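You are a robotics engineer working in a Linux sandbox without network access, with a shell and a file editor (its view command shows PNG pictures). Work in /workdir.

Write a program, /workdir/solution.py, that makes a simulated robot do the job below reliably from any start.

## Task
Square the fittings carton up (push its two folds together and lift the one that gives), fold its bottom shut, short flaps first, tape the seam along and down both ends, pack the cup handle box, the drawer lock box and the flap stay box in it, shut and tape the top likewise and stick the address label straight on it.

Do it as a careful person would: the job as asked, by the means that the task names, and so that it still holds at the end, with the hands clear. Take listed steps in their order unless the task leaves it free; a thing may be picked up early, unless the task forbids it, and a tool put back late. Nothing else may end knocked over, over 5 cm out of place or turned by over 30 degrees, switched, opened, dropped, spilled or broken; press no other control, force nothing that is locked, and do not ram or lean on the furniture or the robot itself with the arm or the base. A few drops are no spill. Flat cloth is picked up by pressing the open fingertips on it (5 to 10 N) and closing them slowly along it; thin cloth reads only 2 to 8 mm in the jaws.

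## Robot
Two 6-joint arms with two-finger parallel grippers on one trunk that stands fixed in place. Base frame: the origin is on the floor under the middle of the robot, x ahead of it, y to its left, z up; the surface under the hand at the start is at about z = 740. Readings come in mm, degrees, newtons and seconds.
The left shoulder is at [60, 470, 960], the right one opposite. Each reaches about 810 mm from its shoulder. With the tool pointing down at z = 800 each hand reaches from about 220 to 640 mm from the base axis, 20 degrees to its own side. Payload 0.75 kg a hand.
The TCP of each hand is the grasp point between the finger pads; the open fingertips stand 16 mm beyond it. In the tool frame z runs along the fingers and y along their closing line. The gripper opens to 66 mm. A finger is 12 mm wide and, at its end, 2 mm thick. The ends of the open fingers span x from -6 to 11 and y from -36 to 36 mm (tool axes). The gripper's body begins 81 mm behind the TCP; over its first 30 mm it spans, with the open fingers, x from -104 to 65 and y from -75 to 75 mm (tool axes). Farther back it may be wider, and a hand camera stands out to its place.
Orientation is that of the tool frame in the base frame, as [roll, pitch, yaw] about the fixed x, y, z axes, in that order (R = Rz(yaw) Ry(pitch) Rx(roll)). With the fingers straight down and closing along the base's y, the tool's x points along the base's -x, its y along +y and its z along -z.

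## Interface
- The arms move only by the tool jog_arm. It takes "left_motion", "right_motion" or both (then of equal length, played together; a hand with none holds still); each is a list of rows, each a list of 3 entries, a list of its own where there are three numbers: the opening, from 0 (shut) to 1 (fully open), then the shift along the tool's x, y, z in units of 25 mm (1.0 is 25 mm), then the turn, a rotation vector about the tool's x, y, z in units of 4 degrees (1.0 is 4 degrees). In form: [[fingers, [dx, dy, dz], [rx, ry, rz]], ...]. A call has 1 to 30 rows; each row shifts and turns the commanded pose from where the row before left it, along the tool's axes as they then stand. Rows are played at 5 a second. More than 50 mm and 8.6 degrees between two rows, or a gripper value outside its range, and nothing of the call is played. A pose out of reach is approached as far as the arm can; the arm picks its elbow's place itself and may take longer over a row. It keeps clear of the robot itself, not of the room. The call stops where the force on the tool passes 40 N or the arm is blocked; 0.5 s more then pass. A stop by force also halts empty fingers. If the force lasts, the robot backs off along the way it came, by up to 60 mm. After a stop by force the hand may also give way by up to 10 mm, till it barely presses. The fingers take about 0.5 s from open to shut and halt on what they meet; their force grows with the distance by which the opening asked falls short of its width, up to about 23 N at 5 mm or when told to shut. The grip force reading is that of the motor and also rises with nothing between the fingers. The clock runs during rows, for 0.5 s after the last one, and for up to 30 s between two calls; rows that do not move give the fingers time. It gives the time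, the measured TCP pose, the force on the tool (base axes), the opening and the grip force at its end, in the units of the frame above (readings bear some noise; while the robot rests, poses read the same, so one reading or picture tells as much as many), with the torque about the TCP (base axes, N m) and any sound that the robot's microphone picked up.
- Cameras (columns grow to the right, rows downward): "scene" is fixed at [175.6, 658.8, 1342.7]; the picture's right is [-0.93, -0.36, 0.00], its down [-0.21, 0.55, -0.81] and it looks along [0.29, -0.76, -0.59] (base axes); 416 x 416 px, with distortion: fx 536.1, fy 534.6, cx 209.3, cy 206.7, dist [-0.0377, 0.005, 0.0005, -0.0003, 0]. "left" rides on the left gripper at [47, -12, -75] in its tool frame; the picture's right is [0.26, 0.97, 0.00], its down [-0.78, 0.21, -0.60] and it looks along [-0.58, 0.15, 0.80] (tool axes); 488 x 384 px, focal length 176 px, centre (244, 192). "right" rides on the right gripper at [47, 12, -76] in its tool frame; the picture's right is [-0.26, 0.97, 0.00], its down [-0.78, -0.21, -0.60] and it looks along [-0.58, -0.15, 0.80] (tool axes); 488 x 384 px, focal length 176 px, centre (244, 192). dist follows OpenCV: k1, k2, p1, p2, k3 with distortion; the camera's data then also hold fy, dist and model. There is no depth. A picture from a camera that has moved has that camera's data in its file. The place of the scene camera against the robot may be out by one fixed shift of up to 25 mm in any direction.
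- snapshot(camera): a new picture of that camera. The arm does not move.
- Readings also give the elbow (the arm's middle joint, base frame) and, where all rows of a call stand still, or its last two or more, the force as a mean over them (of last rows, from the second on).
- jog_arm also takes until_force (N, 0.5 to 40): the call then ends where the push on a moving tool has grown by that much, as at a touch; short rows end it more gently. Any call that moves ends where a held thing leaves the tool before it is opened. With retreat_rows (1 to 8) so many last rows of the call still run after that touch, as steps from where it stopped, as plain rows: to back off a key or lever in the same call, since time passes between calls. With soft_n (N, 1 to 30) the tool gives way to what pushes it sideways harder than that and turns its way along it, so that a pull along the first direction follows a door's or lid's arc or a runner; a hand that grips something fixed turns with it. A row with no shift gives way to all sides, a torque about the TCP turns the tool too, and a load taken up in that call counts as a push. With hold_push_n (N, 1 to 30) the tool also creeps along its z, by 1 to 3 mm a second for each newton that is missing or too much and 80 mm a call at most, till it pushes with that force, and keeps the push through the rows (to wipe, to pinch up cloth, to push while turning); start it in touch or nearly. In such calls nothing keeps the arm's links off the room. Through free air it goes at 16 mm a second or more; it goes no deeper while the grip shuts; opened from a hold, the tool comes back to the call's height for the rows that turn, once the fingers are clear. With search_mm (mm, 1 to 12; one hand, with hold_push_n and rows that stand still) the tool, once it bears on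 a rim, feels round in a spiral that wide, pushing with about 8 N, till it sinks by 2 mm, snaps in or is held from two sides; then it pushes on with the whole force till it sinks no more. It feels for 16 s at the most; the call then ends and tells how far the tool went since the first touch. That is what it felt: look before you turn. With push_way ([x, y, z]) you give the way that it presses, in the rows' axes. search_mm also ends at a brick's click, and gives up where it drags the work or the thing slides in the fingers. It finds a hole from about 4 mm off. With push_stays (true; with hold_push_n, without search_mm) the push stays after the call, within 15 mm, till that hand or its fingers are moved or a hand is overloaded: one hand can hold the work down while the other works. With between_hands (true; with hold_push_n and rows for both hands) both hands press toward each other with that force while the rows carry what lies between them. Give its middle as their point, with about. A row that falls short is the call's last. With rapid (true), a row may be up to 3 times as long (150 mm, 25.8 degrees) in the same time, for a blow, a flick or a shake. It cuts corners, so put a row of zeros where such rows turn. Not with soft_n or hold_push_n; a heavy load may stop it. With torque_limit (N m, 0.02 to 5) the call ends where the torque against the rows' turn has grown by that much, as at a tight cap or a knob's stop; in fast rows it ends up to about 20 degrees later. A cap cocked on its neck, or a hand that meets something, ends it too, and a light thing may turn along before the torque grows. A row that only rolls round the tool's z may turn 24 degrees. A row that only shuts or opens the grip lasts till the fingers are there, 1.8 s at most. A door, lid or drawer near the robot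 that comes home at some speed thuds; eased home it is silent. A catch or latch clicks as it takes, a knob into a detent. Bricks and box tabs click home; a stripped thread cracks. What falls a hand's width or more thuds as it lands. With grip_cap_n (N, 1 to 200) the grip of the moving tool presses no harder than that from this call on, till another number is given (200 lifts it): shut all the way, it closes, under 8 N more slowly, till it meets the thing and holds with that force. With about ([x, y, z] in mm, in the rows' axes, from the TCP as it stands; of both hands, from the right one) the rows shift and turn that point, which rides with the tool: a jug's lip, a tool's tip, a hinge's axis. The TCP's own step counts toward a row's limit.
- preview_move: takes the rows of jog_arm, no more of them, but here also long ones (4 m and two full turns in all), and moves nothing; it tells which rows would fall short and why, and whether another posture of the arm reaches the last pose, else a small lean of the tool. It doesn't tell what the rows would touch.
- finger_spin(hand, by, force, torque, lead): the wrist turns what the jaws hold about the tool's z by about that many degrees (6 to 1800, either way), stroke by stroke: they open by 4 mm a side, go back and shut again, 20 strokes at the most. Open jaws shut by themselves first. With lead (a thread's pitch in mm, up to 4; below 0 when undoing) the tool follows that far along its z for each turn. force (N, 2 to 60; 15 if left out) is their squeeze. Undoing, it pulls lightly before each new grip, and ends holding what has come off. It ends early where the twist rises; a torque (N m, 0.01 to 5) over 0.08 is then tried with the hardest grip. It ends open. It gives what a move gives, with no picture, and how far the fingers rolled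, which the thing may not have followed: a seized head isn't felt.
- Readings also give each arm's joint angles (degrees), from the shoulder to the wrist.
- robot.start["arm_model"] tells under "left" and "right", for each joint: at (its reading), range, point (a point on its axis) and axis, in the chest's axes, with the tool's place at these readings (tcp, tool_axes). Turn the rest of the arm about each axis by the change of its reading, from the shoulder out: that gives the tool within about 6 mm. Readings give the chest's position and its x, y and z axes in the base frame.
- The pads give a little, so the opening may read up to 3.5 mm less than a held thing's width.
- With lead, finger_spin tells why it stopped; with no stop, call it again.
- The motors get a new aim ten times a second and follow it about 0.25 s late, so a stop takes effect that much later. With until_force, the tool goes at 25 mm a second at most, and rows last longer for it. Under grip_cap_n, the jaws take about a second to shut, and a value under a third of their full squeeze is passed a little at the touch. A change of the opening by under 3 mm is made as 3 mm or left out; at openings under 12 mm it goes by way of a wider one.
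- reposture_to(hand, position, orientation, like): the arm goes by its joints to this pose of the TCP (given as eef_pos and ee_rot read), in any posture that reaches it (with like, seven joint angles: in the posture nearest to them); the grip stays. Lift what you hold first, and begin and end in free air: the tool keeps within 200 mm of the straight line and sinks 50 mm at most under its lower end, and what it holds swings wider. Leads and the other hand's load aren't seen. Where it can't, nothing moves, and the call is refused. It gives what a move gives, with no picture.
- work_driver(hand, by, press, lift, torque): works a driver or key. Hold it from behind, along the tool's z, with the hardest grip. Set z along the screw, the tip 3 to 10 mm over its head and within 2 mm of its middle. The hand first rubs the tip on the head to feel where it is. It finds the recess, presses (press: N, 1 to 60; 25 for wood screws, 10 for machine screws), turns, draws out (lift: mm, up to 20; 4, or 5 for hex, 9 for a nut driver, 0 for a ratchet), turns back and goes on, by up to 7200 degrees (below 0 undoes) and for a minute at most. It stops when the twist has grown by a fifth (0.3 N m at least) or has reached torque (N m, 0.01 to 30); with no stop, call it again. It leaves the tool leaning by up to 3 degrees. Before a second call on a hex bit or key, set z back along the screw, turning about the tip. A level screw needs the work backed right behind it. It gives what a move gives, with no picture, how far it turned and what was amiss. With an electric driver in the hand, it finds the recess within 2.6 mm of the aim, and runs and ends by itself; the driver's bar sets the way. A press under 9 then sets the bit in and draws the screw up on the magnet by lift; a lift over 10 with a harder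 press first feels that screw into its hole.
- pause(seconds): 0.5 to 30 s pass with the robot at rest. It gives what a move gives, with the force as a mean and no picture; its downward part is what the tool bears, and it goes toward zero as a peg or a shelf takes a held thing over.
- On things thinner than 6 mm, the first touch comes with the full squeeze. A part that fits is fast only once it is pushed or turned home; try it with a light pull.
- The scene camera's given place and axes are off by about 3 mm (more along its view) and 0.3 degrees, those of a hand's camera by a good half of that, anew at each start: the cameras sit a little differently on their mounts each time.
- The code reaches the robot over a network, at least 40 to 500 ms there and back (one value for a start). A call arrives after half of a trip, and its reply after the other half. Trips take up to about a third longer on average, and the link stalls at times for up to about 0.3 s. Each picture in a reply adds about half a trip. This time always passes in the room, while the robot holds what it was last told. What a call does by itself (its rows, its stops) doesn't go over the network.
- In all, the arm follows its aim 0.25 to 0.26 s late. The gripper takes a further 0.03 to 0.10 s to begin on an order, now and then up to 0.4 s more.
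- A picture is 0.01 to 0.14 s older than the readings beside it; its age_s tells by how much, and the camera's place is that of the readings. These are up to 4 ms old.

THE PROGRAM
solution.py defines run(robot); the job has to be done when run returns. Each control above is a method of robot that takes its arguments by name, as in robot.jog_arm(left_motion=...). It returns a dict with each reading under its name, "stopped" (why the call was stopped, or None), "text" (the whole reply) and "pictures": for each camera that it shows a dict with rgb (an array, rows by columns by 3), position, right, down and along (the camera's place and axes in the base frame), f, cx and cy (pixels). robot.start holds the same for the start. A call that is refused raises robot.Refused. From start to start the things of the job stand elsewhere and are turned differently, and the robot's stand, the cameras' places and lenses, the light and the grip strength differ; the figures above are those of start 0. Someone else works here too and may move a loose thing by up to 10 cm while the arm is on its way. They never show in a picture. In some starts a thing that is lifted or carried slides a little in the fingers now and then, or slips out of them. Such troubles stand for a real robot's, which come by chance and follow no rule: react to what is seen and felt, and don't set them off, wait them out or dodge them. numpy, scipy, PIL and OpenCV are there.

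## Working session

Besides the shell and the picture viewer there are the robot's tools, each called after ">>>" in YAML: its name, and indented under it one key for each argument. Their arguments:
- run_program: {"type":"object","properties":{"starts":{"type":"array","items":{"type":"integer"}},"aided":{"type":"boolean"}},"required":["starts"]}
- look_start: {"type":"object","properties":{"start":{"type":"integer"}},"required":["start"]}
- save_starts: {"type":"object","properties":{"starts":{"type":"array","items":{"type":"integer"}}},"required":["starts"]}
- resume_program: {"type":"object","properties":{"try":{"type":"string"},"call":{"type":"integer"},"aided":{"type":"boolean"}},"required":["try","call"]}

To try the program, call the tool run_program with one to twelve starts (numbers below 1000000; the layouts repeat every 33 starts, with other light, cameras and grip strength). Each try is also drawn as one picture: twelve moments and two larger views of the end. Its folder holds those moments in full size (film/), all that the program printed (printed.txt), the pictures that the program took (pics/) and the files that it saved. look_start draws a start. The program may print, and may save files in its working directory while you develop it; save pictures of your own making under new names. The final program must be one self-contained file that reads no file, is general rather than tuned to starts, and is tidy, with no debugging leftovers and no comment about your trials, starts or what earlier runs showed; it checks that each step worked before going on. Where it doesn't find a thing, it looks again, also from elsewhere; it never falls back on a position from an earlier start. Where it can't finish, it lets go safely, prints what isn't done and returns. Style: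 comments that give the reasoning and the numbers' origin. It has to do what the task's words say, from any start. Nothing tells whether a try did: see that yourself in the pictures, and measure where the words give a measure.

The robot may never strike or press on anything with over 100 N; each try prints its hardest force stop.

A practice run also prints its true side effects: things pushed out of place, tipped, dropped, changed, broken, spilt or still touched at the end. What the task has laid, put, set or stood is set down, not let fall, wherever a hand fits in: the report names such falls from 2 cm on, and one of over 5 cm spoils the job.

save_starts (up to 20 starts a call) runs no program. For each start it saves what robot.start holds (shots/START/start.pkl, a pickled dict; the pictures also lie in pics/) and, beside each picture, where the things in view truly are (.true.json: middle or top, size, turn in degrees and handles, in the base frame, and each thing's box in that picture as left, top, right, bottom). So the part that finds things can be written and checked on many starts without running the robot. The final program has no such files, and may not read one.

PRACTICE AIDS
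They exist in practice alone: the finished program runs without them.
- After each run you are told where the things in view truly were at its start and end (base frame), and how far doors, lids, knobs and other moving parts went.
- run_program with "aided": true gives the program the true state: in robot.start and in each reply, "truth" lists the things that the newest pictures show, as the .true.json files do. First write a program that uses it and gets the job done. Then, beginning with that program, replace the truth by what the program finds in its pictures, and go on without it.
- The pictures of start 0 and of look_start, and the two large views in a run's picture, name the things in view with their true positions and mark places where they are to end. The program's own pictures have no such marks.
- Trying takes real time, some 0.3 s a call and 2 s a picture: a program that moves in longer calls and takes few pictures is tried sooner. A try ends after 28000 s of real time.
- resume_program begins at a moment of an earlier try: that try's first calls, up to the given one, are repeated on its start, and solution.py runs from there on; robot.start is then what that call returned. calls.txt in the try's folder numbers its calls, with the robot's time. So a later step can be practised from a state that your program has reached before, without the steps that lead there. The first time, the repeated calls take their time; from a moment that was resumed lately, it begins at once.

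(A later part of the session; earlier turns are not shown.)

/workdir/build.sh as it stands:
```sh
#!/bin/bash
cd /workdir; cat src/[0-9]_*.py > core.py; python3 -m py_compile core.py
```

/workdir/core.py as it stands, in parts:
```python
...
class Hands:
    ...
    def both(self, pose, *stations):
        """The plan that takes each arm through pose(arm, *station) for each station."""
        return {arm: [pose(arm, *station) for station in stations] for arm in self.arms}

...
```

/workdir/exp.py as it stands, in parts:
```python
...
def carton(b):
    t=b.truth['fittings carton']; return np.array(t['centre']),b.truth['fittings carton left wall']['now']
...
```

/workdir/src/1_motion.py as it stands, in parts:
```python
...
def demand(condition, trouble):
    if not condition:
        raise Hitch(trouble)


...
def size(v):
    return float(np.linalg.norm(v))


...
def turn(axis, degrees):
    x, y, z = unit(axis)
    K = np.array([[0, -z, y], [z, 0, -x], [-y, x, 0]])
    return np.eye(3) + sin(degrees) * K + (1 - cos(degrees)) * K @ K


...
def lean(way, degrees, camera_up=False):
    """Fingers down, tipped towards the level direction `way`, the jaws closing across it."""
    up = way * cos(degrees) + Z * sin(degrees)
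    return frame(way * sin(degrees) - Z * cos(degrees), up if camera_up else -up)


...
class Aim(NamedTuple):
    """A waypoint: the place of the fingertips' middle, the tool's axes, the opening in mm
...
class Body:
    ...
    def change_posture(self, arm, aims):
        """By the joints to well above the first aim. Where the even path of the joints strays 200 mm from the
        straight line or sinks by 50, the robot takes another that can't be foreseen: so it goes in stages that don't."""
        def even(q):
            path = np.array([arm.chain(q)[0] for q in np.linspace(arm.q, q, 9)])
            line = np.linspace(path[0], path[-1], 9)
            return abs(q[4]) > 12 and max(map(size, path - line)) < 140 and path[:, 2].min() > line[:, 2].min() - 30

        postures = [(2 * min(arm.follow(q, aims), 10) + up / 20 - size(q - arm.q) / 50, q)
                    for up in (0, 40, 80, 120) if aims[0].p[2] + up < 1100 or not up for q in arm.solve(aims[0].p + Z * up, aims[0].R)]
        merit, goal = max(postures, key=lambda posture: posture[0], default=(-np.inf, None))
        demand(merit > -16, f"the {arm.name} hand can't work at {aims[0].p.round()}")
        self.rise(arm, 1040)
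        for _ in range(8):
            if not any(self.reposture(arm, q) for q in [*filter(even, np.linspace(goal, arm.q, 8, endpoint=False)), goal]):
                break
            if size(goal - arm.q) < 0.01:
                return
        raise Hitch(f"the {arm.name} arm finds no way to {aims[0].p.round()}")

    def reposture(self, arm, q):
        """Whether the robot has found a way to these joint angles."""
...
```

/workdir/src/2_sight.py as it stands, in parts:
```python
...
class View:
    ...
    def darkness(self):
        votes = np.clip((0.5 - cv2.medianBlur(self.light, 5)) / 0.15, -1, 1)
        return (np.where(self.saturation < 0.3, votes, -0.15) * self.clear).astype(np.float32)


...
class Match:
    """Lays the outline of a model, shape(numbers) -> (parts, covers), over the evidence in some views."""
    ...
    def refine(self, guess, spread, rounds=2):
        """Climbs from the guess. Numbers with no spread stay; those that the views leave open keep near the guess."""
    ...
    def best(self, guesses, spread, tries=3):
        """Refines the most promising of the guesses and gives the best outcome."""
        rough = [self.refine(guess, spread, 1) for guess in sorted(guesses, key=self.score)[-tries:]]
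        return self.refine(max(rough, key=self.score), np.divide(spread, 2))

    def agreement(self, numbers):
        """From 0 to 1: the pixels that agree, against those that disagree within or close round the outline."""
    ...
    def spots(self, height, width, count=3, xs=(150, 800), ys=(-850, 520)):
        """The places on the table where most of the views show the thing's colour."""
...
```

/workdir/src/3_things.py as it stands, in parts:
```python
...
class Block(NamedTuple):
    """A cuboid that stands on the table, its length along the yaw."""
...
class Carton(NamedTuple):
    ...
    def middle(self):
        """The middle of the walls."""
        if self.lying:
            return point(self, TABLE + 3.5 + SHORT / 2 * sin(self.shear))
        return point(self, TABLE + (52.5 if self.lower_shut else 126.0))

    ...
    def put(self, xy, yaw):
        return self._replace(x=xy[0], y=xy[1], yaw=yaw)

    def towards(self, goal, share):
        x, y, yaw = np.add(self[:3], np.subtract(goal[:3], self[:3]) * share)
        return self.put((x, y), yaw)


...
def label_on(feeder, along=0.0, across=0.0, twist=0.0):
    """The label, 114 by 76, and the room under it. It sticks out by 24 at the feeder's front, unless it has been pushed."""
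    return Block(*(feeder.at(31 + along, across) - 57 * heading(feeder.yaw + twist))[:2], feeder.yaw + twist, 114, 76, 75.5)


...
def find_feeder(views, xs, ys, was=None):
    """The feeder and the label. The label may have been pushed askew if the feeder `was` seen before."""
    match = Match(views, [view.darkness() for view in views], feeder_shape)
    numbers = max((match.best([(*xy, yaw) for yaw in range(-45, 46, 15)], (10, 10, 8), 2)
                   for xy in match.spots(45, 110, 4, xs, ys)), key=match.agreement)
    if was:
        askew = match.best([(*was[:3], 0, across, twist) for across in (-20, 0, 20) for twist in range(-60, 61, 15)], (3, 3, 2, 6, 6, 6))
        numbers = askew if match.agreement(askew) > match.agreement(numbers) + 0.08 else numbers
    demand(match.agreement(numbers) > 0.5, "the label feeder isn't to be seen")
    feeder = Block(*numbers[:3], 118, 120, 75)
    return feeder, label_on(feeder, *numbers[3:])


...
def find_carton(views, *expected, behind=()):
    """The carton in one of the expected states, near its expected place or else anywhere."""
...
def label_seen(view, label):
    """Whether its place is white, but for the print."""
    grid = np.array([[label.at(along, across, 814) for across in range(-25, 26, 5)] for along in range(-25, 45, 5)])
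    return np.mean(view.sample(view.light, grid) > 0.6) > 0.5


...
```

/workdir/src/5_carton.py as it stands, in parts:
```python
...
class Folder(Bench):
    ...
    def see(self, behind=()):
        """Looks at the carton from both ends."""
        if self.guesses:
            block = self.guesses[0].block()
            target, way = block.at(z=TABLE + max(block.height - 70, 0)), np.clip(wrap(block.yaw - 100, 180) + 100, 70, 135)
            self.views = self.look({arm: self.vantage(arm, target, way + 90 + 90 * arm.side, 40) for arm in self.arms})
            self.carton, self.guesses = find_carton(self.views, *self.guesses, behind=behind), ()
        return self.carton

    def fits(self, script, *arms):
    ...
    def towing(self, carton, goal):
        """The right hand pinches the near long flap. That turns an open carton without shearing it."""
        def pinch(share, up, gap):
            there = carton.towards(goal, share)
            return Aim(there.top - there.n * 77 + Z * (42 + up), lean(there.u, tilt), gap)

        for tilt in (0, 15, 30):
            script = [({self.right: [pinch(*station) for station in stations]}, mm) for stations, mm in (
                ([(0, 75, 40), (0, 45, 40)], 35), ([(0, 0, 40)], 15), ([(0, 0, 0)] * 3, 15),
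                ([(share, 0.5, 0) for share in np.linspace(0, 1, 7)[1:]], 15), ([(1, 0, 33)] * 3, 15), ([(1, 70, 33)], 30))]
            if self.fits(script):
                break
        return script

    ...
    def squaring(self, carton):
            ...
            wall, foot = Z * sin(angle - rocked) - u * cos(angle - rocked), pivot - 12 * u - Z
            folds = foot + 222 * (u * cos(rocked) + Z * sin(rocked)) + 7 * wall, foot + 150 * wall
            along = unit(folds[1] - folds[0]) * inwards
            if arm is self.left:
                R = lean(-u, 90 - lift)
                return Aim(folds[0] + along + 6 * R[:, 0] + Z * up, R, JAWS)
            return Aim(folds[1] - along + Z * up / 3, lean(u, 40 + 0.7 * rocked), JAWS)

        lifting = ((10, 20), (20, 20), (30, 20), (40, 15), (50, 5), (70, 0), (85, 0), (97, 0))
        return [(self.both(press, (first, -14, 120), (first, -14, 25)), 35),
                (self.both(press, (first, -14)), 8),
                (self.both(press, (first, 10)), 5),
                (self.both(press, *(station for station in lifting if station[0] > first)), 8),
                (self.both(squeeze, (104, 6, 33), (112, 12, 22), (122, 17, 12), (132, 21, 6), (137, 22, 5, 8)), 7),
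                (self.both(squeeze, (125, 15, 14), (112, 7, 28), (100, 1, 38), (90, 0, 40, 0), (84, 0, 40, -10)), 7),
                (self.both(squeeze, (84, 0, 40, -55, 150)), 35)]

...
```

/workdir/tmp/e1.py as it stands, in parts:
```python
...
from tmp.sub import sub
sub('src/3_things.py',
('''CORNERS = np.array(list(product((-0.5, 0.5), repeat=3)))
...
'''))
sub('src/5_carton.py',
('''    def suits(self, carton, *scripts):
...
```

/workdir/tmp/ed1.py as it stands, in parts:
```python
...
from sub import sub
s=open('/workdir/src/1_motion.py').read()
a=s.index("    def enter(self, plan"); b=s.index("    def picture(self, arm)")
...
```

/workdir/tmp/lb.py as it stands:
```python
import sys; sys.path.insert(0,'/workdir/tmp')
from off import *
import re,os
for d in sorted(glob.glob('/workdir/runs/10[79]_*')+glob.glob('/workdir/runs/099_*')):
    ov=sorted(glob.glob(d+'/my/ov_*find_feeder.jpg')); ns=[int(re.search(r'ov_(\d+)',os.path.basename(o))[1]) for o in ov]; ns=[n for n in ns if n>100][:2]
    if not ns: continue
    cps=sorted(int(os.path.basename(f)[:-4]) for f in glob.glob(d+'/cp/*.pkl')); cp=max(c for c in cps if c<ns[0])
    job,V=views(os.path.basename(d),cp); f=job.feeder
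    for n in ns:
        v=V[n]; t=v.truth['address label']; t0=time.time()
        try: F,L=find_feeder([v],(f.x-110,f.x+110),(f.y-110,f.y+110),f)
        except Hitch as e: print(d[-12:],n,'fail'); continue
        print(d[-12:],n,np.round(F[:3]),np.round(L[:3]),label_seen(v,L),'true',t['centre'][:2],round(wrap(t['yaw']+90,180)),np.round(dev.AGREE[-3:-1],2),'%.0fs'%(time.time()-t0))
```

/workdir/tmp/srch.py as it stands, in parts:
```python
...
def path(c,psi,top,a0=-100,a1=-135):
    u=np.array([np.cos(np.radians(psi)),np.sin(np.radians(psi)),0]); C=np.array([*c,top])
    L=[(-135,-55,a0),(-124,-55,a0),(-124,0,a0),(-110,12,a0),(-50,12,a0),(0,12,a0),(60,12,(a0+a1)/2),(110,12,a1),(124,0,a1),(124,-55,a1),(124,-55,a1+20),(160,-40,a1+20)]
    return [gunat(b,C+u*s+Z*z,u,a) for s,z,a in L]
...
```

```bash
cd /workdir && cat > tmp/e2.py <<'E'
import sys; sys.path.insert(0,'/workdir')
from tmp.sub import sub
sub('src/5_carton.py',
('''        """The right hand pinches the near long flap. That turns an open carton without shearing it."""
        def pinch(share, up, gap):
            there = carton.towards(goal, share)
            return Aim(there.top - there.n * 77 + Z * (42 + up), lean(there.u, tilt), gap)
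''','''        """The right hand pinches the near long flap and bends it out a little. The crease then bears the far
        wall, which would else drag on the table and shear the open tube."""
        def pinch(share, up, gap, bent=0):
            there = carton.towards(goal, share)
            R = turn(there.u, -bent * (not carton.lower_shut))
            return Aim(there.top - there.n * 77 + R @ Z * (42 + up), R @ lean(there.u, tilt), gap)
'''),
('''([(share, 0.5, 0) for share in np.linspace(0, 1, 7)[1:]], 15), ([(1, 0, 33)] * 3, 15)''','''([(share, 0.5, 0, 8) for share in np.linspace(0, 1, 7)], 15), ([(1, 0, 0), *[(1, 0, 33)] * 3], 15)'''),
('''        lifting = ((10, 20), (20, 20), (30, 20), (40, 15), (50, 5), (70, 0), (85, 0), (97, 0))
''','''        lifting = ((10, 20), (20, 20), (30, 20), (40, 15), (50, 5), (70, 0), (85, 0), (97, 0))   # slowly at first: it takes time to give
'''),
('''                (self.both(press, *(station for station in lifting if station[0] > first)), 8),
''','''                *((self.both(press, *stations), mm) for part, mm in ((lifting[:3], 4), (lifting[3:], 8))
                  if (stations := [station for station in part if station[0] > first])),
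'''),
('''        if self.guesses:
            block = self.guesses[0].block()
''','''        for _ in range(2 * bool(self.guesses)):
            block = self.guesses[0].block()
'''),
('''            self.carton, self.guesses = find_carton(self.views, *self.guesses, behind=behind), ()
        return self.carton
''','''            self.carton = find_carton(self.views, *self.guesses, behind=behind)
            if size(self.carton.middle[:2] - block[:2]) < 45:
                break
            self.guesses = tuple(guess.put(self.carton, self.carton.yaw) for guess in self.guesses)   # it is seen badly from here
        self.guesses = ()
        return self.carton
'''))
sub('src/1_motion.py',
('''            return abs(q[4]) > 12 and max(map(size, path - line)) < 140''','''            return max(map(size, path - line)) < 140'''),
('''        for _ in range(8):
            if not any(self.reposture(arm, q) for q in [*filter(even, np.linspace(goal, arm.q, 8, endpoint=False)), goal]):
''','''        for _ in range(12):
            stages = sorted(filter(even, np.linspace(goal, arm.q, 8, endpoint=False)), key=lambda q: abs(q[4]) < 12)   # a straight wrist last
            if not any(self.reposture(arm, q) for q in [*stages, goal]):
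'''))
sub('src/3_things.py',
('''    """The feeder and the label. The label may have been pushed askew if the feeder `was` seen before."""
    match = Match(views, [view.darkness() for view in views], feeder_shape)
    numbers = max((match.best([(*xy, yaw) for yaw in range(-45, 46, 15)], (10, 10, 8), 2)
                   for xy in match.spots(45, 110, 4, xs, ys)), key=match.agreement)
    if was:
        askew = match.best([(*was[:3], 0, across, twist) for across in (-20, 0, 20) for twist in range(-60, 61, 15)], (3, 3, 2, 6, 6, 6))
        numbers = askew if match.agreement(askew) > match.agreement(numbers) + 0.08 else numbers
    demand(match.agreement(numbers) > 0.5, "the label feeder isn't to be seen")
''','''    """The feeder and the label: where the feeder `was`, perhaps with the label pushed askew, or else anywhere within the limits.
    A shadow is as dark, but has nothing white on it."""
    def merit(numbers):
        white = max(label_seen(view, label_on(Block(*numbers[:3], 0, 0, 0), *numbers[3:])) for view in views)
        return match.agreement(numbers) - 0.08 * (len(numbers) > 3) - 0.3 * (not white)

    match, found = Match(views, [view.darkness() for view in views], feeder_shape), []
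    if was:
        found = [match.refine(was[:3], (6, 6, 4)),
                 match.best([(*was[:3], 0, across, twist) for across in (-20, 0, 20) for twist in range(-60, 61, 15)], (3, 3, 2, 6, 6, 6))]
    if max(map(merit, found), default=0) < 0.6:
        found += [match.best([(*xy, yaw) for yaw in range(-45, 46, 15)], (10, 10, 8), 2) for xy in match.spots(45, 110, 4, xs, ys)]
    numbers = max(found, key=merit)
    demand(match.agreement(numbers) > 0.5, "the label feeder isn't to be seen")
'''))
E
python3 tmp/e2.py && ./build.sh && sed -i "s/glob.glob('\/workdir\/runs\/099_\*')/glob.glob('\/workdir\/runs\/110_*')/; s/,np.round(dev.AGREE\[-3:-1\],2)/,np.round(dev.AGREE[-1],2)/" tmp/lb.py && python3 tmp/lb.py 2>&1 | cut -c1-150; sed -n 1,95p src/2_sight.py | grep -n "def darkness" -A8
```

```text
107_start147 636 [481.  88.  -8.] [456.  91.  -8.] True true [447.0, 97.0] -8 0.73 0s
107_start163 569 [520.  62.  25.] [490.  48.  26.] True true [488.0, 48.0] 26 0.79 0s
107_start163 585 [520.  62.  25.] [490.  48.  25.] True true [488.0, 48.0] 26 0.79 0s
107_start173 591 [578. 180.  -2.] [552. 181.  -2.] True true [549.0, 184.0] -1 0.75 0s
109_start170 797 [480.  13.  -6.] [463.  41. -45.] True true [468.0, 47.0] -44 0.8 0s
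109_start170 848 [474.  12.  -4.] [454.  51. -36.] True true [459.0, 62.0] -42 0.63 0s
109_start174 705 [600. 130.  15.] [575. 123.  15.] True true [569.0, 120.0] 15 0.67 0s
109_start176 530 [575. 201.   4.] [549. 199.   4.] True true [543.0, 199.0] 4 0.82 0s
109_start177 515 [670.  73. -25.] [641.  86. -25.] True true [638.0, 91.0] -24 0.81 0s
109_start178 513 [635. 187.  -0.] [609. 187.  -0.] True true [605.0, 190.0] 0 0.76 0s
109_start179 556 [646.  62.  -6.] [620.  65.  -6.] True true [622.0, 61.0] -8 0.74 0s
109_start181 572 [634.  86.  12.] [601.  79.  14.] True true [599.0, 84.0] 14 0.81 0s
109_start182 520 [492.  87.  11.] [466.  82.  11.] True true [463.0, 76.0] 11 0.82 0s
110_start170 745 [471.  14.  -5.] [446.  16.  -5.] True true [450.0, 22.0] -5 0.85 0s
110_start170 761 [473.  14.  -5.] [447.  16.  -5.] True true [450.0, 22.0] -5 0.81 0s
110_start175 550 [663. 300.  36.] [636. 284.  35.] True true [632.0, 284.0] 35 0.75 0s
110_start180 788 [479.  88.  -8.] [453.  92.  -8.] True true [447.0, 97.0] -8 0.76 0s
110_start183 644 [569. 107.   2.] [543. 106.   2.] True true [538.0, 107.0] 3 0.83 0s
110_start184 783 [564. 145. -29.] [542. 158. -29.] True true [539.0, 165.0] -28 0.66 0s
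110_start184 808 [570. 142. -29.] [ 691.  200. -131.] True true [251.0, 9.0] -86 0.74 0s
110_start185 563 [539.  94.   4.] [513.  92.   4.] True true [508.0, 92.0] 3 0.77 0s
110_start186 736 [555.  50.   3.] [520.  48.   3.] True true [515.0, 50.0] 3 0.78 0s
110_start187 652 [485.  47.  -1.] [459.  47.  -1.] True true [460.0, 52.0] -1 0.81 0s
110_start188 544 [495. 101.  10.] [469.  97.  10.] True true [466.0, 106.0] 11 0.8 0s
110_start189 521 [533. 143.  -5.] [507. 145.  -5.] True true [508.0, 144.0] -5 0.8 0s
81:    def darkness(self):
82-        votes = np.clip((0.5 - cv2.medianBlur(self.light, 5)) / 0.15, -1, 1)
83-        return (np.where(self.saturation < 0.3, votes, -0.15) * self.clear).astype(np.float32)
84-
85-
86-def level_grid(xs, ys, z):
87-    return np.stack(np.meshgrid(np.arange(*xs, 5.0), np.arange(*ys, 5.0), [z]), -1)[:, :, 0]
88-
89-
```

```bash
cd /workdir && cat src/6_tape.py
```

```text
HANDLE = 24.0   # the gun's handle, between the jaws
# Where the gun is picked up. Nearer by, the leaning hand would touch the robot;
# turned less, the wrist would have to pass through straight.
STAND = Gun(410, -650, 15)
TIPPING_PLACE = Gun(380, -570, -15)   # where the hand can lean far over to either side


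class Taper(Folder):
    """The tape gun, in the right hand."""

    # Where the fingertips are on the gun, in its axes. The hand leans towards the head, so that the gun
    # can hang from it; from a grip straight across the handle it would swing down and creep out.
    usual_grasp = grasp = np.array([41.0, 0, -18]), lean(X, 45, camera_up=True)
    strips = 0        # how many have been begun on this end of the carton
    gun_home = None   # where it lay before it was first touched

    def see_gun(self):
        arm, gun = self.right, self.gun
        views = self.look({arm: self.vantage(arm, point(gun, TABLE) + 70 * heading(gun.yaw), gun.yaw, 0, 260)})
        try:
            self.gun = find_gun(views, self.carton, gun)
        except Hitch:
            self.gun = find_gun(self.sweep(arm), self.carton)
        self.gun_home = self.gun_home or self.gun

    def on_handle(self, gun, up=0, gap=JAWS):
        """From above; with the hand the other way round if the gun, as last seen, points back at the robot.
        An upright hand reaches 555 from its shoulder: beyond that it leans out."""
        p, R = gun.pose()
        p = p + R[:, 0] * LIES[gun.lie][3]
        out = point(p - self.right.shoulder, 0)
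        R = turn(np.cross(out, Z), np.clip((size(out) - 555) / 3.5, 0, 40)) @ lean(heading(gun.yaw), 0, abs(wrap(self.gun.yaw)) > 115)
        return Aim(point(p, max(p[2] - 21, TABLE + 8 + abs(R[2, 1]) * JAWS / 2) + up), R, gap)

    def tipping(self, gun, tipped):
        """The hand rolls it past its balance: that is at 26 degrees when it stands on edge, at 66 when it lies on its face."""
        (p, R), grip = gun.pose(), self.on_handle(gun)
        for share in np.linspace(0, 0.55 if tipped.lie in (FLAT, FACE_DOWN) else 0.88, 5)[1:]:
            q, Q = between((p, R), tipped.pose(), share)
            q[2] = TABLE + 4 - (np.concatenate(GUN + [LOOSE_END]) @ Q[2]).min()
            aim = Aim(q + Q @ R.T @ (grip.p - p), Q @ R.T @ grip.R, JAWS)
            yield aim.moved(Z * max(TABLE + 8 - hand([aim])[:, 2].min(), 0)).opened(0)

    def handle_gun(self, there, lie):
        """Draws the gun there by its handle, and tips it if it is to lie another way. The open hand
        comes upright before it rises, or its lower finger would take the handle along."""
        arm, gun, end = self.right, self.gun, there._replace(lie=lie)
        aims = [self.on_handle(there, 1, 0), *(self.tipping(there, end) if there.lie != lie else ())]
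        leaving = [self.on_handle(end, up) for up in (2, 130)]
        self.body.enter({arm: [self.on_handle(gun, 130), self.on_handle(gun), *aims, *leaving]})
        self.approach({arm: self.on_handle(gun, 55)})
        self.gun = find_gun(self.pictures(arm), self.carton, gun)
        if self.gun.lie == gun.lie and size(np.subtract(self.gun, gun)[:2]) < 30:
            self.move({arm: self.on_handle(self.gun)}, 15)
            self.grip(arm)
            self.move({arm: aims}, 12, 5, holding=HANDLE)
            self.gun = end
            self.grip(arm, JAWS)
            self.move({arm: leaving}, 25)
        self.rise(arm, 1000)

    def shift_gun(self, goal):
        """If it has fallen some other way up, it is first turned back, a quarter at a time; a raised handle is pressed down."""
        for _ in range(7):
            self.see_gun()
            gun, place = self.gun, goal if self.gun.lie == FLAT else TIPPING_PLACE
            by = wrap(place.yaw - gun.yaw)
            if gun.lie == FLAT and size(np.subtract(gun, goal)[:2]) < 15 and abs(by) < 8:
                return
            there = Gun(*place[:2], gun.yaw + np.clip(by, -90, 90), HEAD_UP if gun.lie == HANDLE_UP else gun.lie)
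            self.handle_gun(there, there.lie if abs(by) > 90 else HEAD_UP if gun.lie == FACE_DOWN else FLAT)
        raise Hitch("the tape gun won't lie where it should")

    def gun_at(self, p, R, gap=0):
        return Aim(p + R @ self.grasp[0], R @ self.grasp[1], gap)

    def roller_at(self, p, way, angle, push=np.zeros(3)):
        """The roller's middle at p, rolling along `way`; at -90 degrees the gun hangs straight down."""
        R = frame(np.cross(Z, way), way * cos(angle) + Z * sin(angle))
        aim = self.gun_at(p - R @ ROLLER, R)
        return aim._replace(push=push, at=p - aim.p)

    def raising(self, gun):
        """Up by the handle while the head stays on the table, then low over it and round towards the carton."""
        p, R = gun.pose()
        head = point(p + R[:, 0] * 248, TABLE)
        swing = [self.gun_at(head + Q @ (p - head) + Z * min(angle, 3) - R[:, 0] * max(1.5 * angle - 30, 0), Q @ R)
                 for angle in range(0, 61, 10) for Q in [turn(R[:, 1], angle)]]
        return swing, [swing[-1].moved(30 * Z - 20 * R[:, 0])] + [
            self.roller_at(np.array([x, y, z]), heading(way), angle)
            for x, y, z, way, angle in ((480, -540, 790.0, -30, -80), (440, -480, 800.0, 30, -90), (450, -400, 800.0, 90, -90))]

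    def reaching(self, gun):
        grip, way = self.gun_at(*gun.pose(), JAWS), heading(gun.yaw)
        return [Aim(grip.p + 110 * Z + 35 * way, lean(way, 20, camera_up=True), JAWS), grip.moved(35 * Z), grip]

    def take_gun(self):
        arm = self.right
        self.shift_gun(STAND)
        above, near, grip = self.reaching(self.gun)
        self.body.enter({arm: [above, near, grip, *sum(self.raising(self.gun), [])]})
        self.approach({arm: near}, mm=20)
        self.move({arm: grip}, 10, rest=2)
        self.grip(arm)
        demand(abs(self.body.gap(arm) - HANDLE + 2) < 5, "the tape gun isn't in the jaws")
        (p, R), (tips, axes) = self.gun.pose(), self.body.pose(arm)
        self.grasp = (tips - p) @ R * (1, 0, 1), R.T @ grip.R
        swing, carry = self.raising(self.gun)
        self.move({arm: swing[1:]}, 15, 4, holding=HANDLE)
        arm.load = 3.5, (np.array([120, 15, 0]) - self.grasp[0]) @ self.grasp[1]   # its weight is mostly the roll's
        self.move({arm: carry}, 30, 6, holding=HANDLE)

    def check_grasp(self, views):
        self.grasp = find_grasp(views, *self.body.pose(self.right), self.grasp, self.carton.parts())

    def lay_gun_down(self):
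        """If it has slid in the jaws it is laid so much farther out, so that the hand ends where it began. The hand
        leans no more than it did then, or its housing would meet the table: that turns the gun back in the jaws."""
        arm = self.right
        with suppress(Hitch):
            self.check_grasp(self.pictures(arm))
        x, y, _ = point(self.gun, 0) + heading(self.gun.yaw) * max(self.usual_grasp[0][0] - self.grasp[0][0], 0)
        self.gun = self.gun._replace(x=x, y=y)
        swing, carry = self.raising(self.gun)
        self.grasp = np.array([self.grasp[0][0], 0, self.usual_grasp[0][2]]), self.usual_grasp[1]
        above, near, grip = self.reaching(self.gun)
        swing = [Aim(point(aim.p, max(aim.p[2], grip.p[2])), grip.R if aim.R[2, 2] > grip.R[2, 2] else aim.R) for aim in swing]
        self.move({arm: carry[::-1]}, 30, 6, holding=HANDLE)
        arm.load = 0.0, np.zeros(3)
        self.move({arm: swing[::-1]}, 15, 4, holding=HANDLE)
        self.grip(arm, JAWS)
        self.move({arm: [near, above]})

    def taping(self, carton):
        """The left hand holds the flaps shut, at first astride the seam and then beside it. The roller, 12 in radius,
        runs up one end wall, along the seam and down the other; the tape takes hold from about 5 N on. At the far
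        wall the gun leans well ahead, so that the roller meets it and the blade stays off the tape."""
        u, n, top = carton.u, carton.n, carton.top

        def astride(up, force=0):
            return Aim(top + 80 * u + up * Z, lean(-u, 40), JAWS, -force * Z)

        def beside(up, force=0, along=20, across=52):
            return Aim(top + along * u + across * n + up * Z, lean(heading(carton.yaw + 115), 55), 0, -force * Z)

        def roll(*stations):
            return {self.right: [self.roller_at(top + along * u + up * Z, u, angle, force * (u * cos(way) + Z * sin(way)))
                                 for along, up, angle, force, way in stations]}

        return [({self.left: [astride(65)]}, 35),
                (roll((-170, -58, -90, 0, 0), (-137, -58, -90, 0, 0)), 15),
                ({self.left: [astride(40, 5), astride(20, 12), astride(10, 12)]}, 8),
                (roll((-124, -58, -90, 0, 0), (-120, -58, -90, 8, 0)), 4),
                *((roll((-120, up, -90, 8, 0)), 8) for up in (-46, -30, -8)),
                # The push eases at the corner, or the roller would shoot over it and the blade cut.
                (roll((-122, -2, -90, 5, 0), (-124, 6, -90, 3, 0), (-123, 17, -90, 2, 0), (-113, 16, -90, 2, -45), (-100, 12, -90, 8, -90)), 4),
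                (roll((-20, 12, -90, 8, -90)), 10),
                ({self.left: [astride(10), astride(60), beside(90, 0, 100, 90), beside(25)]}, 30),
                ({self.left: [beside(4, 12)]}, 8),
                (roll((50, 12, -100, 8, -90)), 14),
                (roll((107, 12, -100, 8, -90)), 10),
                # Loaded, it would spring far down the wall from this corner: so it goes round in the air.
                # Its weight and the wall's push turn it by 8 degrees in the jaws: the roller is 25 lower than told.
                (roll((108, 18, -100, 0, 0), (128, 20, -135, 0, 0), (131, 14, -149, 0, 0), (130, 0, -149, 0, 0)), 8),
                (roll((124, 0, -149, 8, 180)), 4),
                (roll((124, -15, -149, 8, 180)), 5),
                (roll((124, -32, -149, 8, 180)), 5),
                # Tipping the gun back brings the blade onto the tape.
                (roll(*((124, -38, angle, 7, 180) for angle in (-136, -130, -124, -116))), 8),
                (roll((150, -38, -116, 0, 0), (160, 50, -100, 0, 0), (-170, 50, -90, 0, 0)), 30),
                ({self.left: [beside(4), beside(90, 0, 60, 100)]}, 30)]

    def run_tape(self, carton):
        """The roller has to keep within 15 mm of the seam, or the tape doesn't take."""
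        arm, shift, views = self.right, np.zeros(3), self.pictures(self.right, self.left)
        self.check_carton(views[1:])
        self.check_grasp(views)
        script = self.taping(carton)
        demand(self.grasp[0][0] > 15 and reachable(arm, route(script, arm), 0), "the tape gun has slid too far in the jaws")
        self.approach({arm: script[1][0][arm][-1]})
        self.guesses, self.body.heard = (carton._replace(long_left=90, long_right=90), carton), ""
        self.perform(script[2:3])
        for plan, mm in script[3:7]:
            shift = self.roll_along(plan[arm], mm, shift)
        demand("rip" in self.body.heard, "the tape doesn't come off the roll")
        self.strips += 1
        for plan, mm in script[7:]:
            if arm in plan:
                shift = self.roll_along(plan[arm], mm, shift)
            else:
                self.move(plan, mm, 4)

    def roll_along(self, aims, mm, shift):
        """One stretch. The gun pries the jaws apart as it is pressed, so the roller is then fed in by as much as the
        hand has overshot. A hand that is held back at a corner takes it again, wider. Gives the shift from here on."""
        arm, n, first, last = self.right, self.carton.n, aims[0].push, aims[-1].push
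        shift = n * (shift @ n) + first * (shift @ first) / max(first @ first, 1)   # a feed holds for one face only
        for _ in range(4):
            self.move({arm: [aim.moved(shift) for aim in aims]}, mm, 4, holding=HANDLE)
            if size(np.cross(first, last)) < 1 or self.body.lag(arm) @ unit(first) > -8:
                break
            shift = shift - 8 * unit(last)
        else:
            raise Hitch("the roller won't go round the corner")
        shift = shift - 0.7 * n * (self.body.lag(arm) @ n + shift @ n)   # back towards the seam
        for _ in range(4 * (size(last) > 7.5)):
            beyond = self.body.lag(arm) @ unit(last)
            if abs(beyond) < 1.5:
                break
            shift = shift + beyond * unit(last)
            demand(shift @ unit(last) < 32, "the roller has lost the carton")
            self.move({arm: aims[-1].moved(shift)}, 4, holding=HANDLE)
        return shift

    def back_off(self, carton):
        """After a hitch the gun goes back to where the strip begins: over the carton, if it has got that far."""
        arm = self.right
        self.rest(self.left)
        along = (arm.aim.p + arm.aim.R @ self.grasp[1].T @ (ROLLER - self.grasp[0]) - carton.middle) @ carton.u
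        aims = [Aim(arm.aim.p - 25 * carton.u, arm.aim.R)]
        if along > -115:
            aims = [Aim(arm.aim.p + 60 * Z - 3 * arm.aim.push, arm.aim.R), self.roller_at(carton.top - 170 * carton.u + 40 * Z, carton.u, -90)]
        with suppress(Hitch):
            self.move({arm: aims}, 15)

    def tape(self):
        if self.in_place([self.taping], *TAPING_PLACE):
            arm, carton, self.guesses = self.right, self.carton, (self.carton,)
            self.rest(*self.arms)
            self.take_gun()
            script = self.taping(carton)
            try:
                self.approach(script[0][0])
                self.approach(script[1][0], holding=HANDLE)
                self.run_tape(carton)
            except Hitch:
                if self.body.gap(arm) > HANDLE - 9:
                    self.back_off(carton)
                    self.lay_gun_down()
                raise
            self.lay_gun_down()

    def is_taped(self):
        """More than three strips would do no good: then it has to be enough that the flaps stay shut."""
        carton = self.carton
        if carton.long_left <= 80:
            return False
        if min(tape_seen(self.views, carton)) <= 0.8:   # an end wall may have been seen too steeply
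            self.views += self.look({arm: self.vantage(arm, carton.top + 113 * arm.side * carton.u, carton.yaw + 90 + 90 * arm.side, 55, 150)
                                     for arm in self.arms})
        whole = min(tape_seen(self.views, carton)) > 0.8
        if not whole and self.strips >= 3:
            print("The tape can't be seen all along the seam and down both ends.")
        return whole or self.strips >= 3
```

```bash
cd /workdir && wc -l src/* && cat src/7_run.py
```

```text
    11 src/0_head.py
   392 src/1_motion.py
   209 src/2_sight.py
   329 src/3_things.py
   287 src/4_job.py
   379 src/5_carton.py
   256 src/6_tape.py
   257 src/7_run.py
  2120 total


# The short flaps swing down to 55 from the carton's middle, so two boxes lie side by side within that, and the
# third on top of them. For each: how far along the carton it is lowered and where it is then pushed to, how far
# across it the fingertips are, the height of what it rests on, and the hand's tilt, which lifts its housing
# over the long flap. The box is let go with its lower end on the floor.
PACKING = {"red": (27, 27, 32, 747, 25), "blue": (-30, -19, 32, 747, 25), "green": (0, 0, 15, 787, 8)}


class Job(Taper):
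    taped = labelled = False
    centrings = 0

    def __init__(self, robot):
        super().__init__(robot)
        self.boxes, self.carton = {}, None

    def stowing(self, carton, colour):
        box, (first, last, across, floor, tilt) = self.boxes[colour], PACKING[colour]
        height = floor + (box.length / 2 + OFF_MIDDLE) * sin(tilt) + (box.height - DEPTH) * cos(tilt)

        def at(along, up=0, gap=0):   # rolled so that the fingers' rail stays between the short flaps
            R = turn(carton.n, (along - last) / 4) @ lean(carton.n, 25 if up > 100 else tilt)
            return Aim(point(carton.middle + along * carton.u + across * carton.n, height + up), R, gap)

        above, free = at(first, 985 - height), box.width + 8
        return [({self.left: aims}, mm) for aims, mm in (
            ([Aim(above.p + 220 * carton.u, lean(heading(-40), 0), 0), above], 30), ([at(first, 45)], 15), ([at(first, 8)], 6),
            ([at(first, 2), at(last), at(last, -6), at(last, -6)], 4), ([at(last, -6, free)] * 3, 6), ([at(last, 985 - height, free)], 20))]

    def look_inside(self, colour):
        """The box, if it is in the carton. Both short flaps show from above, which places the carton best along its length."""
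        carton, arm = self.carton, self.left
        self.rest(self.right)
        self.rise(arm, 944)
        views = self.look({arm: self.vantage(arm, carton.middle, bearing(carton.n), 5, 150)})
        self.carton = carton.put(carton.middle + carton.u * ((find_carton(views, carton).middle - carton.middle) @ carton.u), carton.yaw)
        with suppress(Hitch):
            box = find_box(views, colour, self.screen, floor=PACKING[colour][3])
            return box if carton.block().distance(box.at()) == 0 else None

    def stow(self, colour):
        arm = self.left
        self.rest(arm)
        self.locate(colour)
        if not self.packing_grips(colour, self.boxes[colour]):
            self.park(colour)
        box, script = self.boxes[colour], self.stowing(self.carton, colour)
        self.body.enter({self.right: self.vantage(self.right, self.carton.middle, 90, 45, 350)})
        self.take(colour, min(self.packing_grips(colour, box), key=lambda way: abs(wrap(box.yaw + way + 20))), OFF_MIDDLE)
        grip, (outside, above), self.guesses = arm.aim, script[0][0][arm], (self.carton,)
        try:
            self.move({arm: [grip.moved(Z * 90), outside, above]}, 30, holding=box.width)
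            self.body.trim(arm)
            tips, axes = self.body.pose(arm)
            held = tips + (CORNERS * (box.length + 20, box.width, box.height) + (OFF_MIDDLE, 0, box.height / 2 - DEPTH)) @ axes.T
            self.check_carton(self.pictures(*self.arms), [held])
            for plan, mm in script[1:3]:
                self.move(plan, mm, holding=box.width)
                self.settle(arm)
        except Hitch:
            if self.body.gap(arm) > box.width - 9:
                self.rise(arm, 985)
                self.move({arm: [outside, grip.moved(Z * 90), grip.moved(Z * 15)]}, 25)
                self.move({arm: grip}, 5)
            raise
        self.perform(script[3:])

    def centre(self, box):
        """The top box has 8 mm to spare from either short flap: it is gripped again and moved to the middle."""
        arm, carton = self.left, self.carton
        way = heading(carton.yaw - 90 + wrap(box.yaw - carton.yaw + 90, 180))
        grip = Aim(box.at(z=765 + box.height) + way * (22 - (box.at() - carton.middle) @ carton.n), lean(way, 15), JAWS)
        goal = Aim(point(carton.middle + 22 * carton.n, grip.p[2]), lean(carton.n, 15), 0)
        self.guesses = (carton,)
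        self.approach({arm: [grip.moved(Z * 140), grip.moved(Z * 30)]}, mm=15)
        self.move({arm: grip}, 8)
        self.grip(arm)
        self.move({arm: [grip.moved(Z * 6).opened(0), goal.moved(Z * 6)]}, 4)
        self.settle(arm)
        self.move({arm: [goal, *[goal.opened(JAWS)] * 3]}, 4)
        self.move({arm: goal.moved(Z * 140).opened(JAWS)}, 20)

    def pack(self):
        colour = next(iter(self.boxes))
        if self.in_place([*(partial(self.stowing, colour=other) for other in self.boxes), self.folding_short], (305, -20), 90):
            box, carton = self.look_inside(colour), self.carton
            if not box:
                self.stow(colour)
            elif colour == "green" and 3.5 < abs((box.at() - carton.middle) @ carton.u) < 25 and self.centrings < 3:
                self.centrings += 1
                self.centre(box)
            else:
                del self.boxes[colour]

    def peeling(self, pitch, side):
        way, end = heading(self.label.yaw), self.label.at(-57, 0, 815)
        return [({self.left: [pinch(end + along * way + up * Z, way, tilt, gap, side) for along, up, tilt, gap in stations]}, mm) for stations, mm in (
            ([(-60, 70, pitch + 10, 26), (-25, 10, pitch, 26)], 35), ([(-10, 0, pitch, 26), (14, -1, pitch, 26)], 8),
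            ([(14, -1, pitch, 0)] * 4, 8), ([(-15, 5, pitch, 0)], 5), ([(-50, 50, pitch, 0), (-70, 130, 30, 0)], 8))]

    def labelling(self, carton, side, off_middle):
        way = -carton.u
        end = carton.top + 33 * carton.n + (57 - off_middle) * way

        def lay(angle, up=0, gap=0, back=0):
            return pinch(end - way * (100 * cos(angle) + back) + Z * (100 * sin(angle) + up), way, 50, gap, side)

        def dab(along, up, force=0, gap=0):
            return Aim(end - along * way + up * Z, lean(heading(carton.yaw - 35), 35), gap, -force * Z)

        return [({self.left: [lay(60, 50), lay(60, 30)], self.right: [dab(-70, 90), dab(-50, 60)]}, 35),
                ({self.left: [lay(angle) for angle in (60, 48, 30, 15, 7)]}, 6),
                ({self.right: [dab(15, 28), dab(15, 12), dab(15, 2)]}, 10),
                ({self.left: [lay(7, 0, 13)] * 3 + [lay(7, 2, 13, 35)]}, 4),
                ({self.left: [lay(7, 80, 13, 90)]}, 30),
                # Pressed down point by point, for rubbing would drag the carton along.
                ({self.right: [dab(*station, gap) for gap, alongs in ((0, (15, 45, 75, 105)), (40, range(96, 17, -13))) for along in alongs
                               for station in ((along, 12, 0), (along, 3, 6), (along, 3, 6), (along, 12, 0))]}, 10),
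                ({self.right: [dab(0, 90)]}, 30)]

    def labelling_that_fits(self, carton, side):
        """The leaflet shows the label in the middle of a long flap; where room is short it goes nearer to the left hand."""
        return next(filter(self.fits, (self.labelling(carton, side, off) for off in ((0, 15, 30) if self.cramped else (0,)))), None)

    def peels(self):
        """The pitches and sides from which the left hand can take the label, and the room that it needs for each."""
        routes = {(pitch, side): route(self.peeling(pitch, side), self.left) for pitch in (20, 27, 35, 42) for side in (1, -1)}
        return {way: hand(aims) for room in (15, 3) for way, aims in routes.items()
                if reachable(self.left, aims, room) and self.plate.distance(hand(aims)) > 4}

    def see_label(self):
        arm, feeder = self.left, self.feeder
        self.rest(*self.arms)
        views = self.look({arm: self.vantage(arm, feeder.at(-40, 0, 815), feeder.yaw, 15, 150)})
        self.feeder, self.label = find_feeder(views, (feeder.x - 110, feeder.x + 110), (feeder.y - 110, feeder.y + 110), feeder)
        return label_seen(views[0], self.label)

    def peel(self, pitch, side):
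        arm, script = self.left, self.peeling(pitch, side)
        self.body.enter({arm: route(script, arm)})
        self.approach(script[0][0], mm=20)
        self.perform(script[1:])

    def offer(self, side):
        """Brings the label over the carton. It can't be put down meanwhile, so after a hitch the hand keeps hold of it."""
        for _ in range(4):
            with suppress(Hitch):
                script = self.labelling_that_fits(self.carton, side) or self.labelling(self.carton, side, 0)
                self.body.enter({arm: route(script, arm) for arm in self.arms})
                self.approach(script[0][0])
                views = self.pictures(*self.arms)
                held = self.left.aim.p + (CORNERS * (100, 70, 130) + 55 * Z) @ self.left.aim.R.T
                if still_there(views, self.carton, [held]):
                    return script
                self.carton = find_carton(views, self.carton, behind=[held])
            self.cramped = True
            self.rise(self.left)
        raise Hitch("the label can't be brought over the carton")

    def stick(self, side):
        script, self.guesses = self.offer(side), (self.carton,)
        self.perform(script[1:2])
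        *above, touch = script[2][0][self.right]
        self.approach({self.right: above}, mm=10)
        self.perform(shifted(script[3:], {self.right: Z * self.bear({self.right: touch}, 4)[self.right]}))

    def address(self):
        if not self.see_label():
            raise Failure("the address label is lost")
        peels = self.peels()

        def way_past(carton):
            return next((way for way, swept in peels.items() if carton.block().distance(swept) > 8
                         and self.labelling_that_fits(carton, way[1])), None)

        def labelling(carton):
            return (way := way_past(carton)) and self.labelling_that_fits(carton, way[1])

        demand(peels, "the address label is out of reach")
        if way_past(self.carton) or self.in_place([labelling], (340, -150), 120):
            pitch, side = way_past(self.carton) or max(peels, key=lambda way: self.carton.block().distance(peels[way]))
            self.peel(pitch, side)
            self.stick(side)
            carton = self.see(behind=[self.carton.top + CORNERS * (170, 130, 2) @ turn(Z, self.carton.yaw).T])
            skew = label_skew(self.views, carton)
            if abs(skew) > 5:
                print(f"The label is {abs(skew):.0f} degrees off straight.")
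            self.labelled = True

    def put_gun_back(self):
        self.rest(*self.arms)
        self.shift_gun(self.gun_home)
        self.rest(self.right)

    def next_step(self):
        """What the carton, as it is seen, needs next."""
        carton, self.grasp = self.see(), self.usual_grasp
        if carton.lying:
            self.taped, self.creased, self.strips = False, False, 0
            return self.square if carton.shear < 70 else self.roll
        if carton.lower_shut and self.boxes:
            return self.pack
        if carton.short < 45 or not self.creased:
            return self.true_up if abs(carton.shear - 90) > 16 else self.fold_short_flaps   # these square it from 15 degrees off
        if min(carton.long_left, carton.long_right) < 20:
            return self.fold_long_flaps
        self.taped = self.taped or self.is_taped()
        if not self.taped:
            return self.tape
        if not carton.lower_shut:
            return self.roll
        return None if self.labelled else self.address

    def undone(self):
        if not (self.carton and self.carton.lower_shut):
            yield "squaring, shutting and taping the carton's bottom"
        yield from (f"packing the {BOX_NAMES[colour]}" for colour in self.boxes or (() if self.carton else BOXES))
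        if not (self.carton and self.carton.lower_shut and self.taped):
            yield "shutting and taping the top"
        yield "putting the tape gun back" if self.labelled else "the label"

    def prepare(self):
        self.attempt(self.survey)
        self.clear_the_way()
        if self.gun.y > STAND.y + 20:
            self.rest(*self.arms)
            self.attempt(self.shift_gun, STAND)
        self.rest(*self.arms)
        self.guesses = (self.carton,)

    def finish(self):
        for _ in range(60):
            step = self.attempt(self.next_step)
            if not step:
                return self.attempt(self.put_gun_back)
            try:
                self.attempt(step, tries=1)
                self.plate = PLATE
            except Hitch:
                self.guesses = self.guesses or (self.carton,)
        raise Hitch("too many steps have gone wrong")


def pinch(p, way, pitch, gap, side):
    """The fingers point along `way` and down by the pitch, one above the other."""
    return Aim(p, frame(way * cos(pitch) - Z * sin(pitch), side * np.cross(Z, way)), gap)


def run(robot):
    job = Job(robot)
    try:
        job.prepare()
        job.finish()
    except (Hitch, Failure) as trouble:
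        job.withdraw()
        print(f"Stopped, for {trouble}. Not done: {', '.join(job.undone())}.")
```

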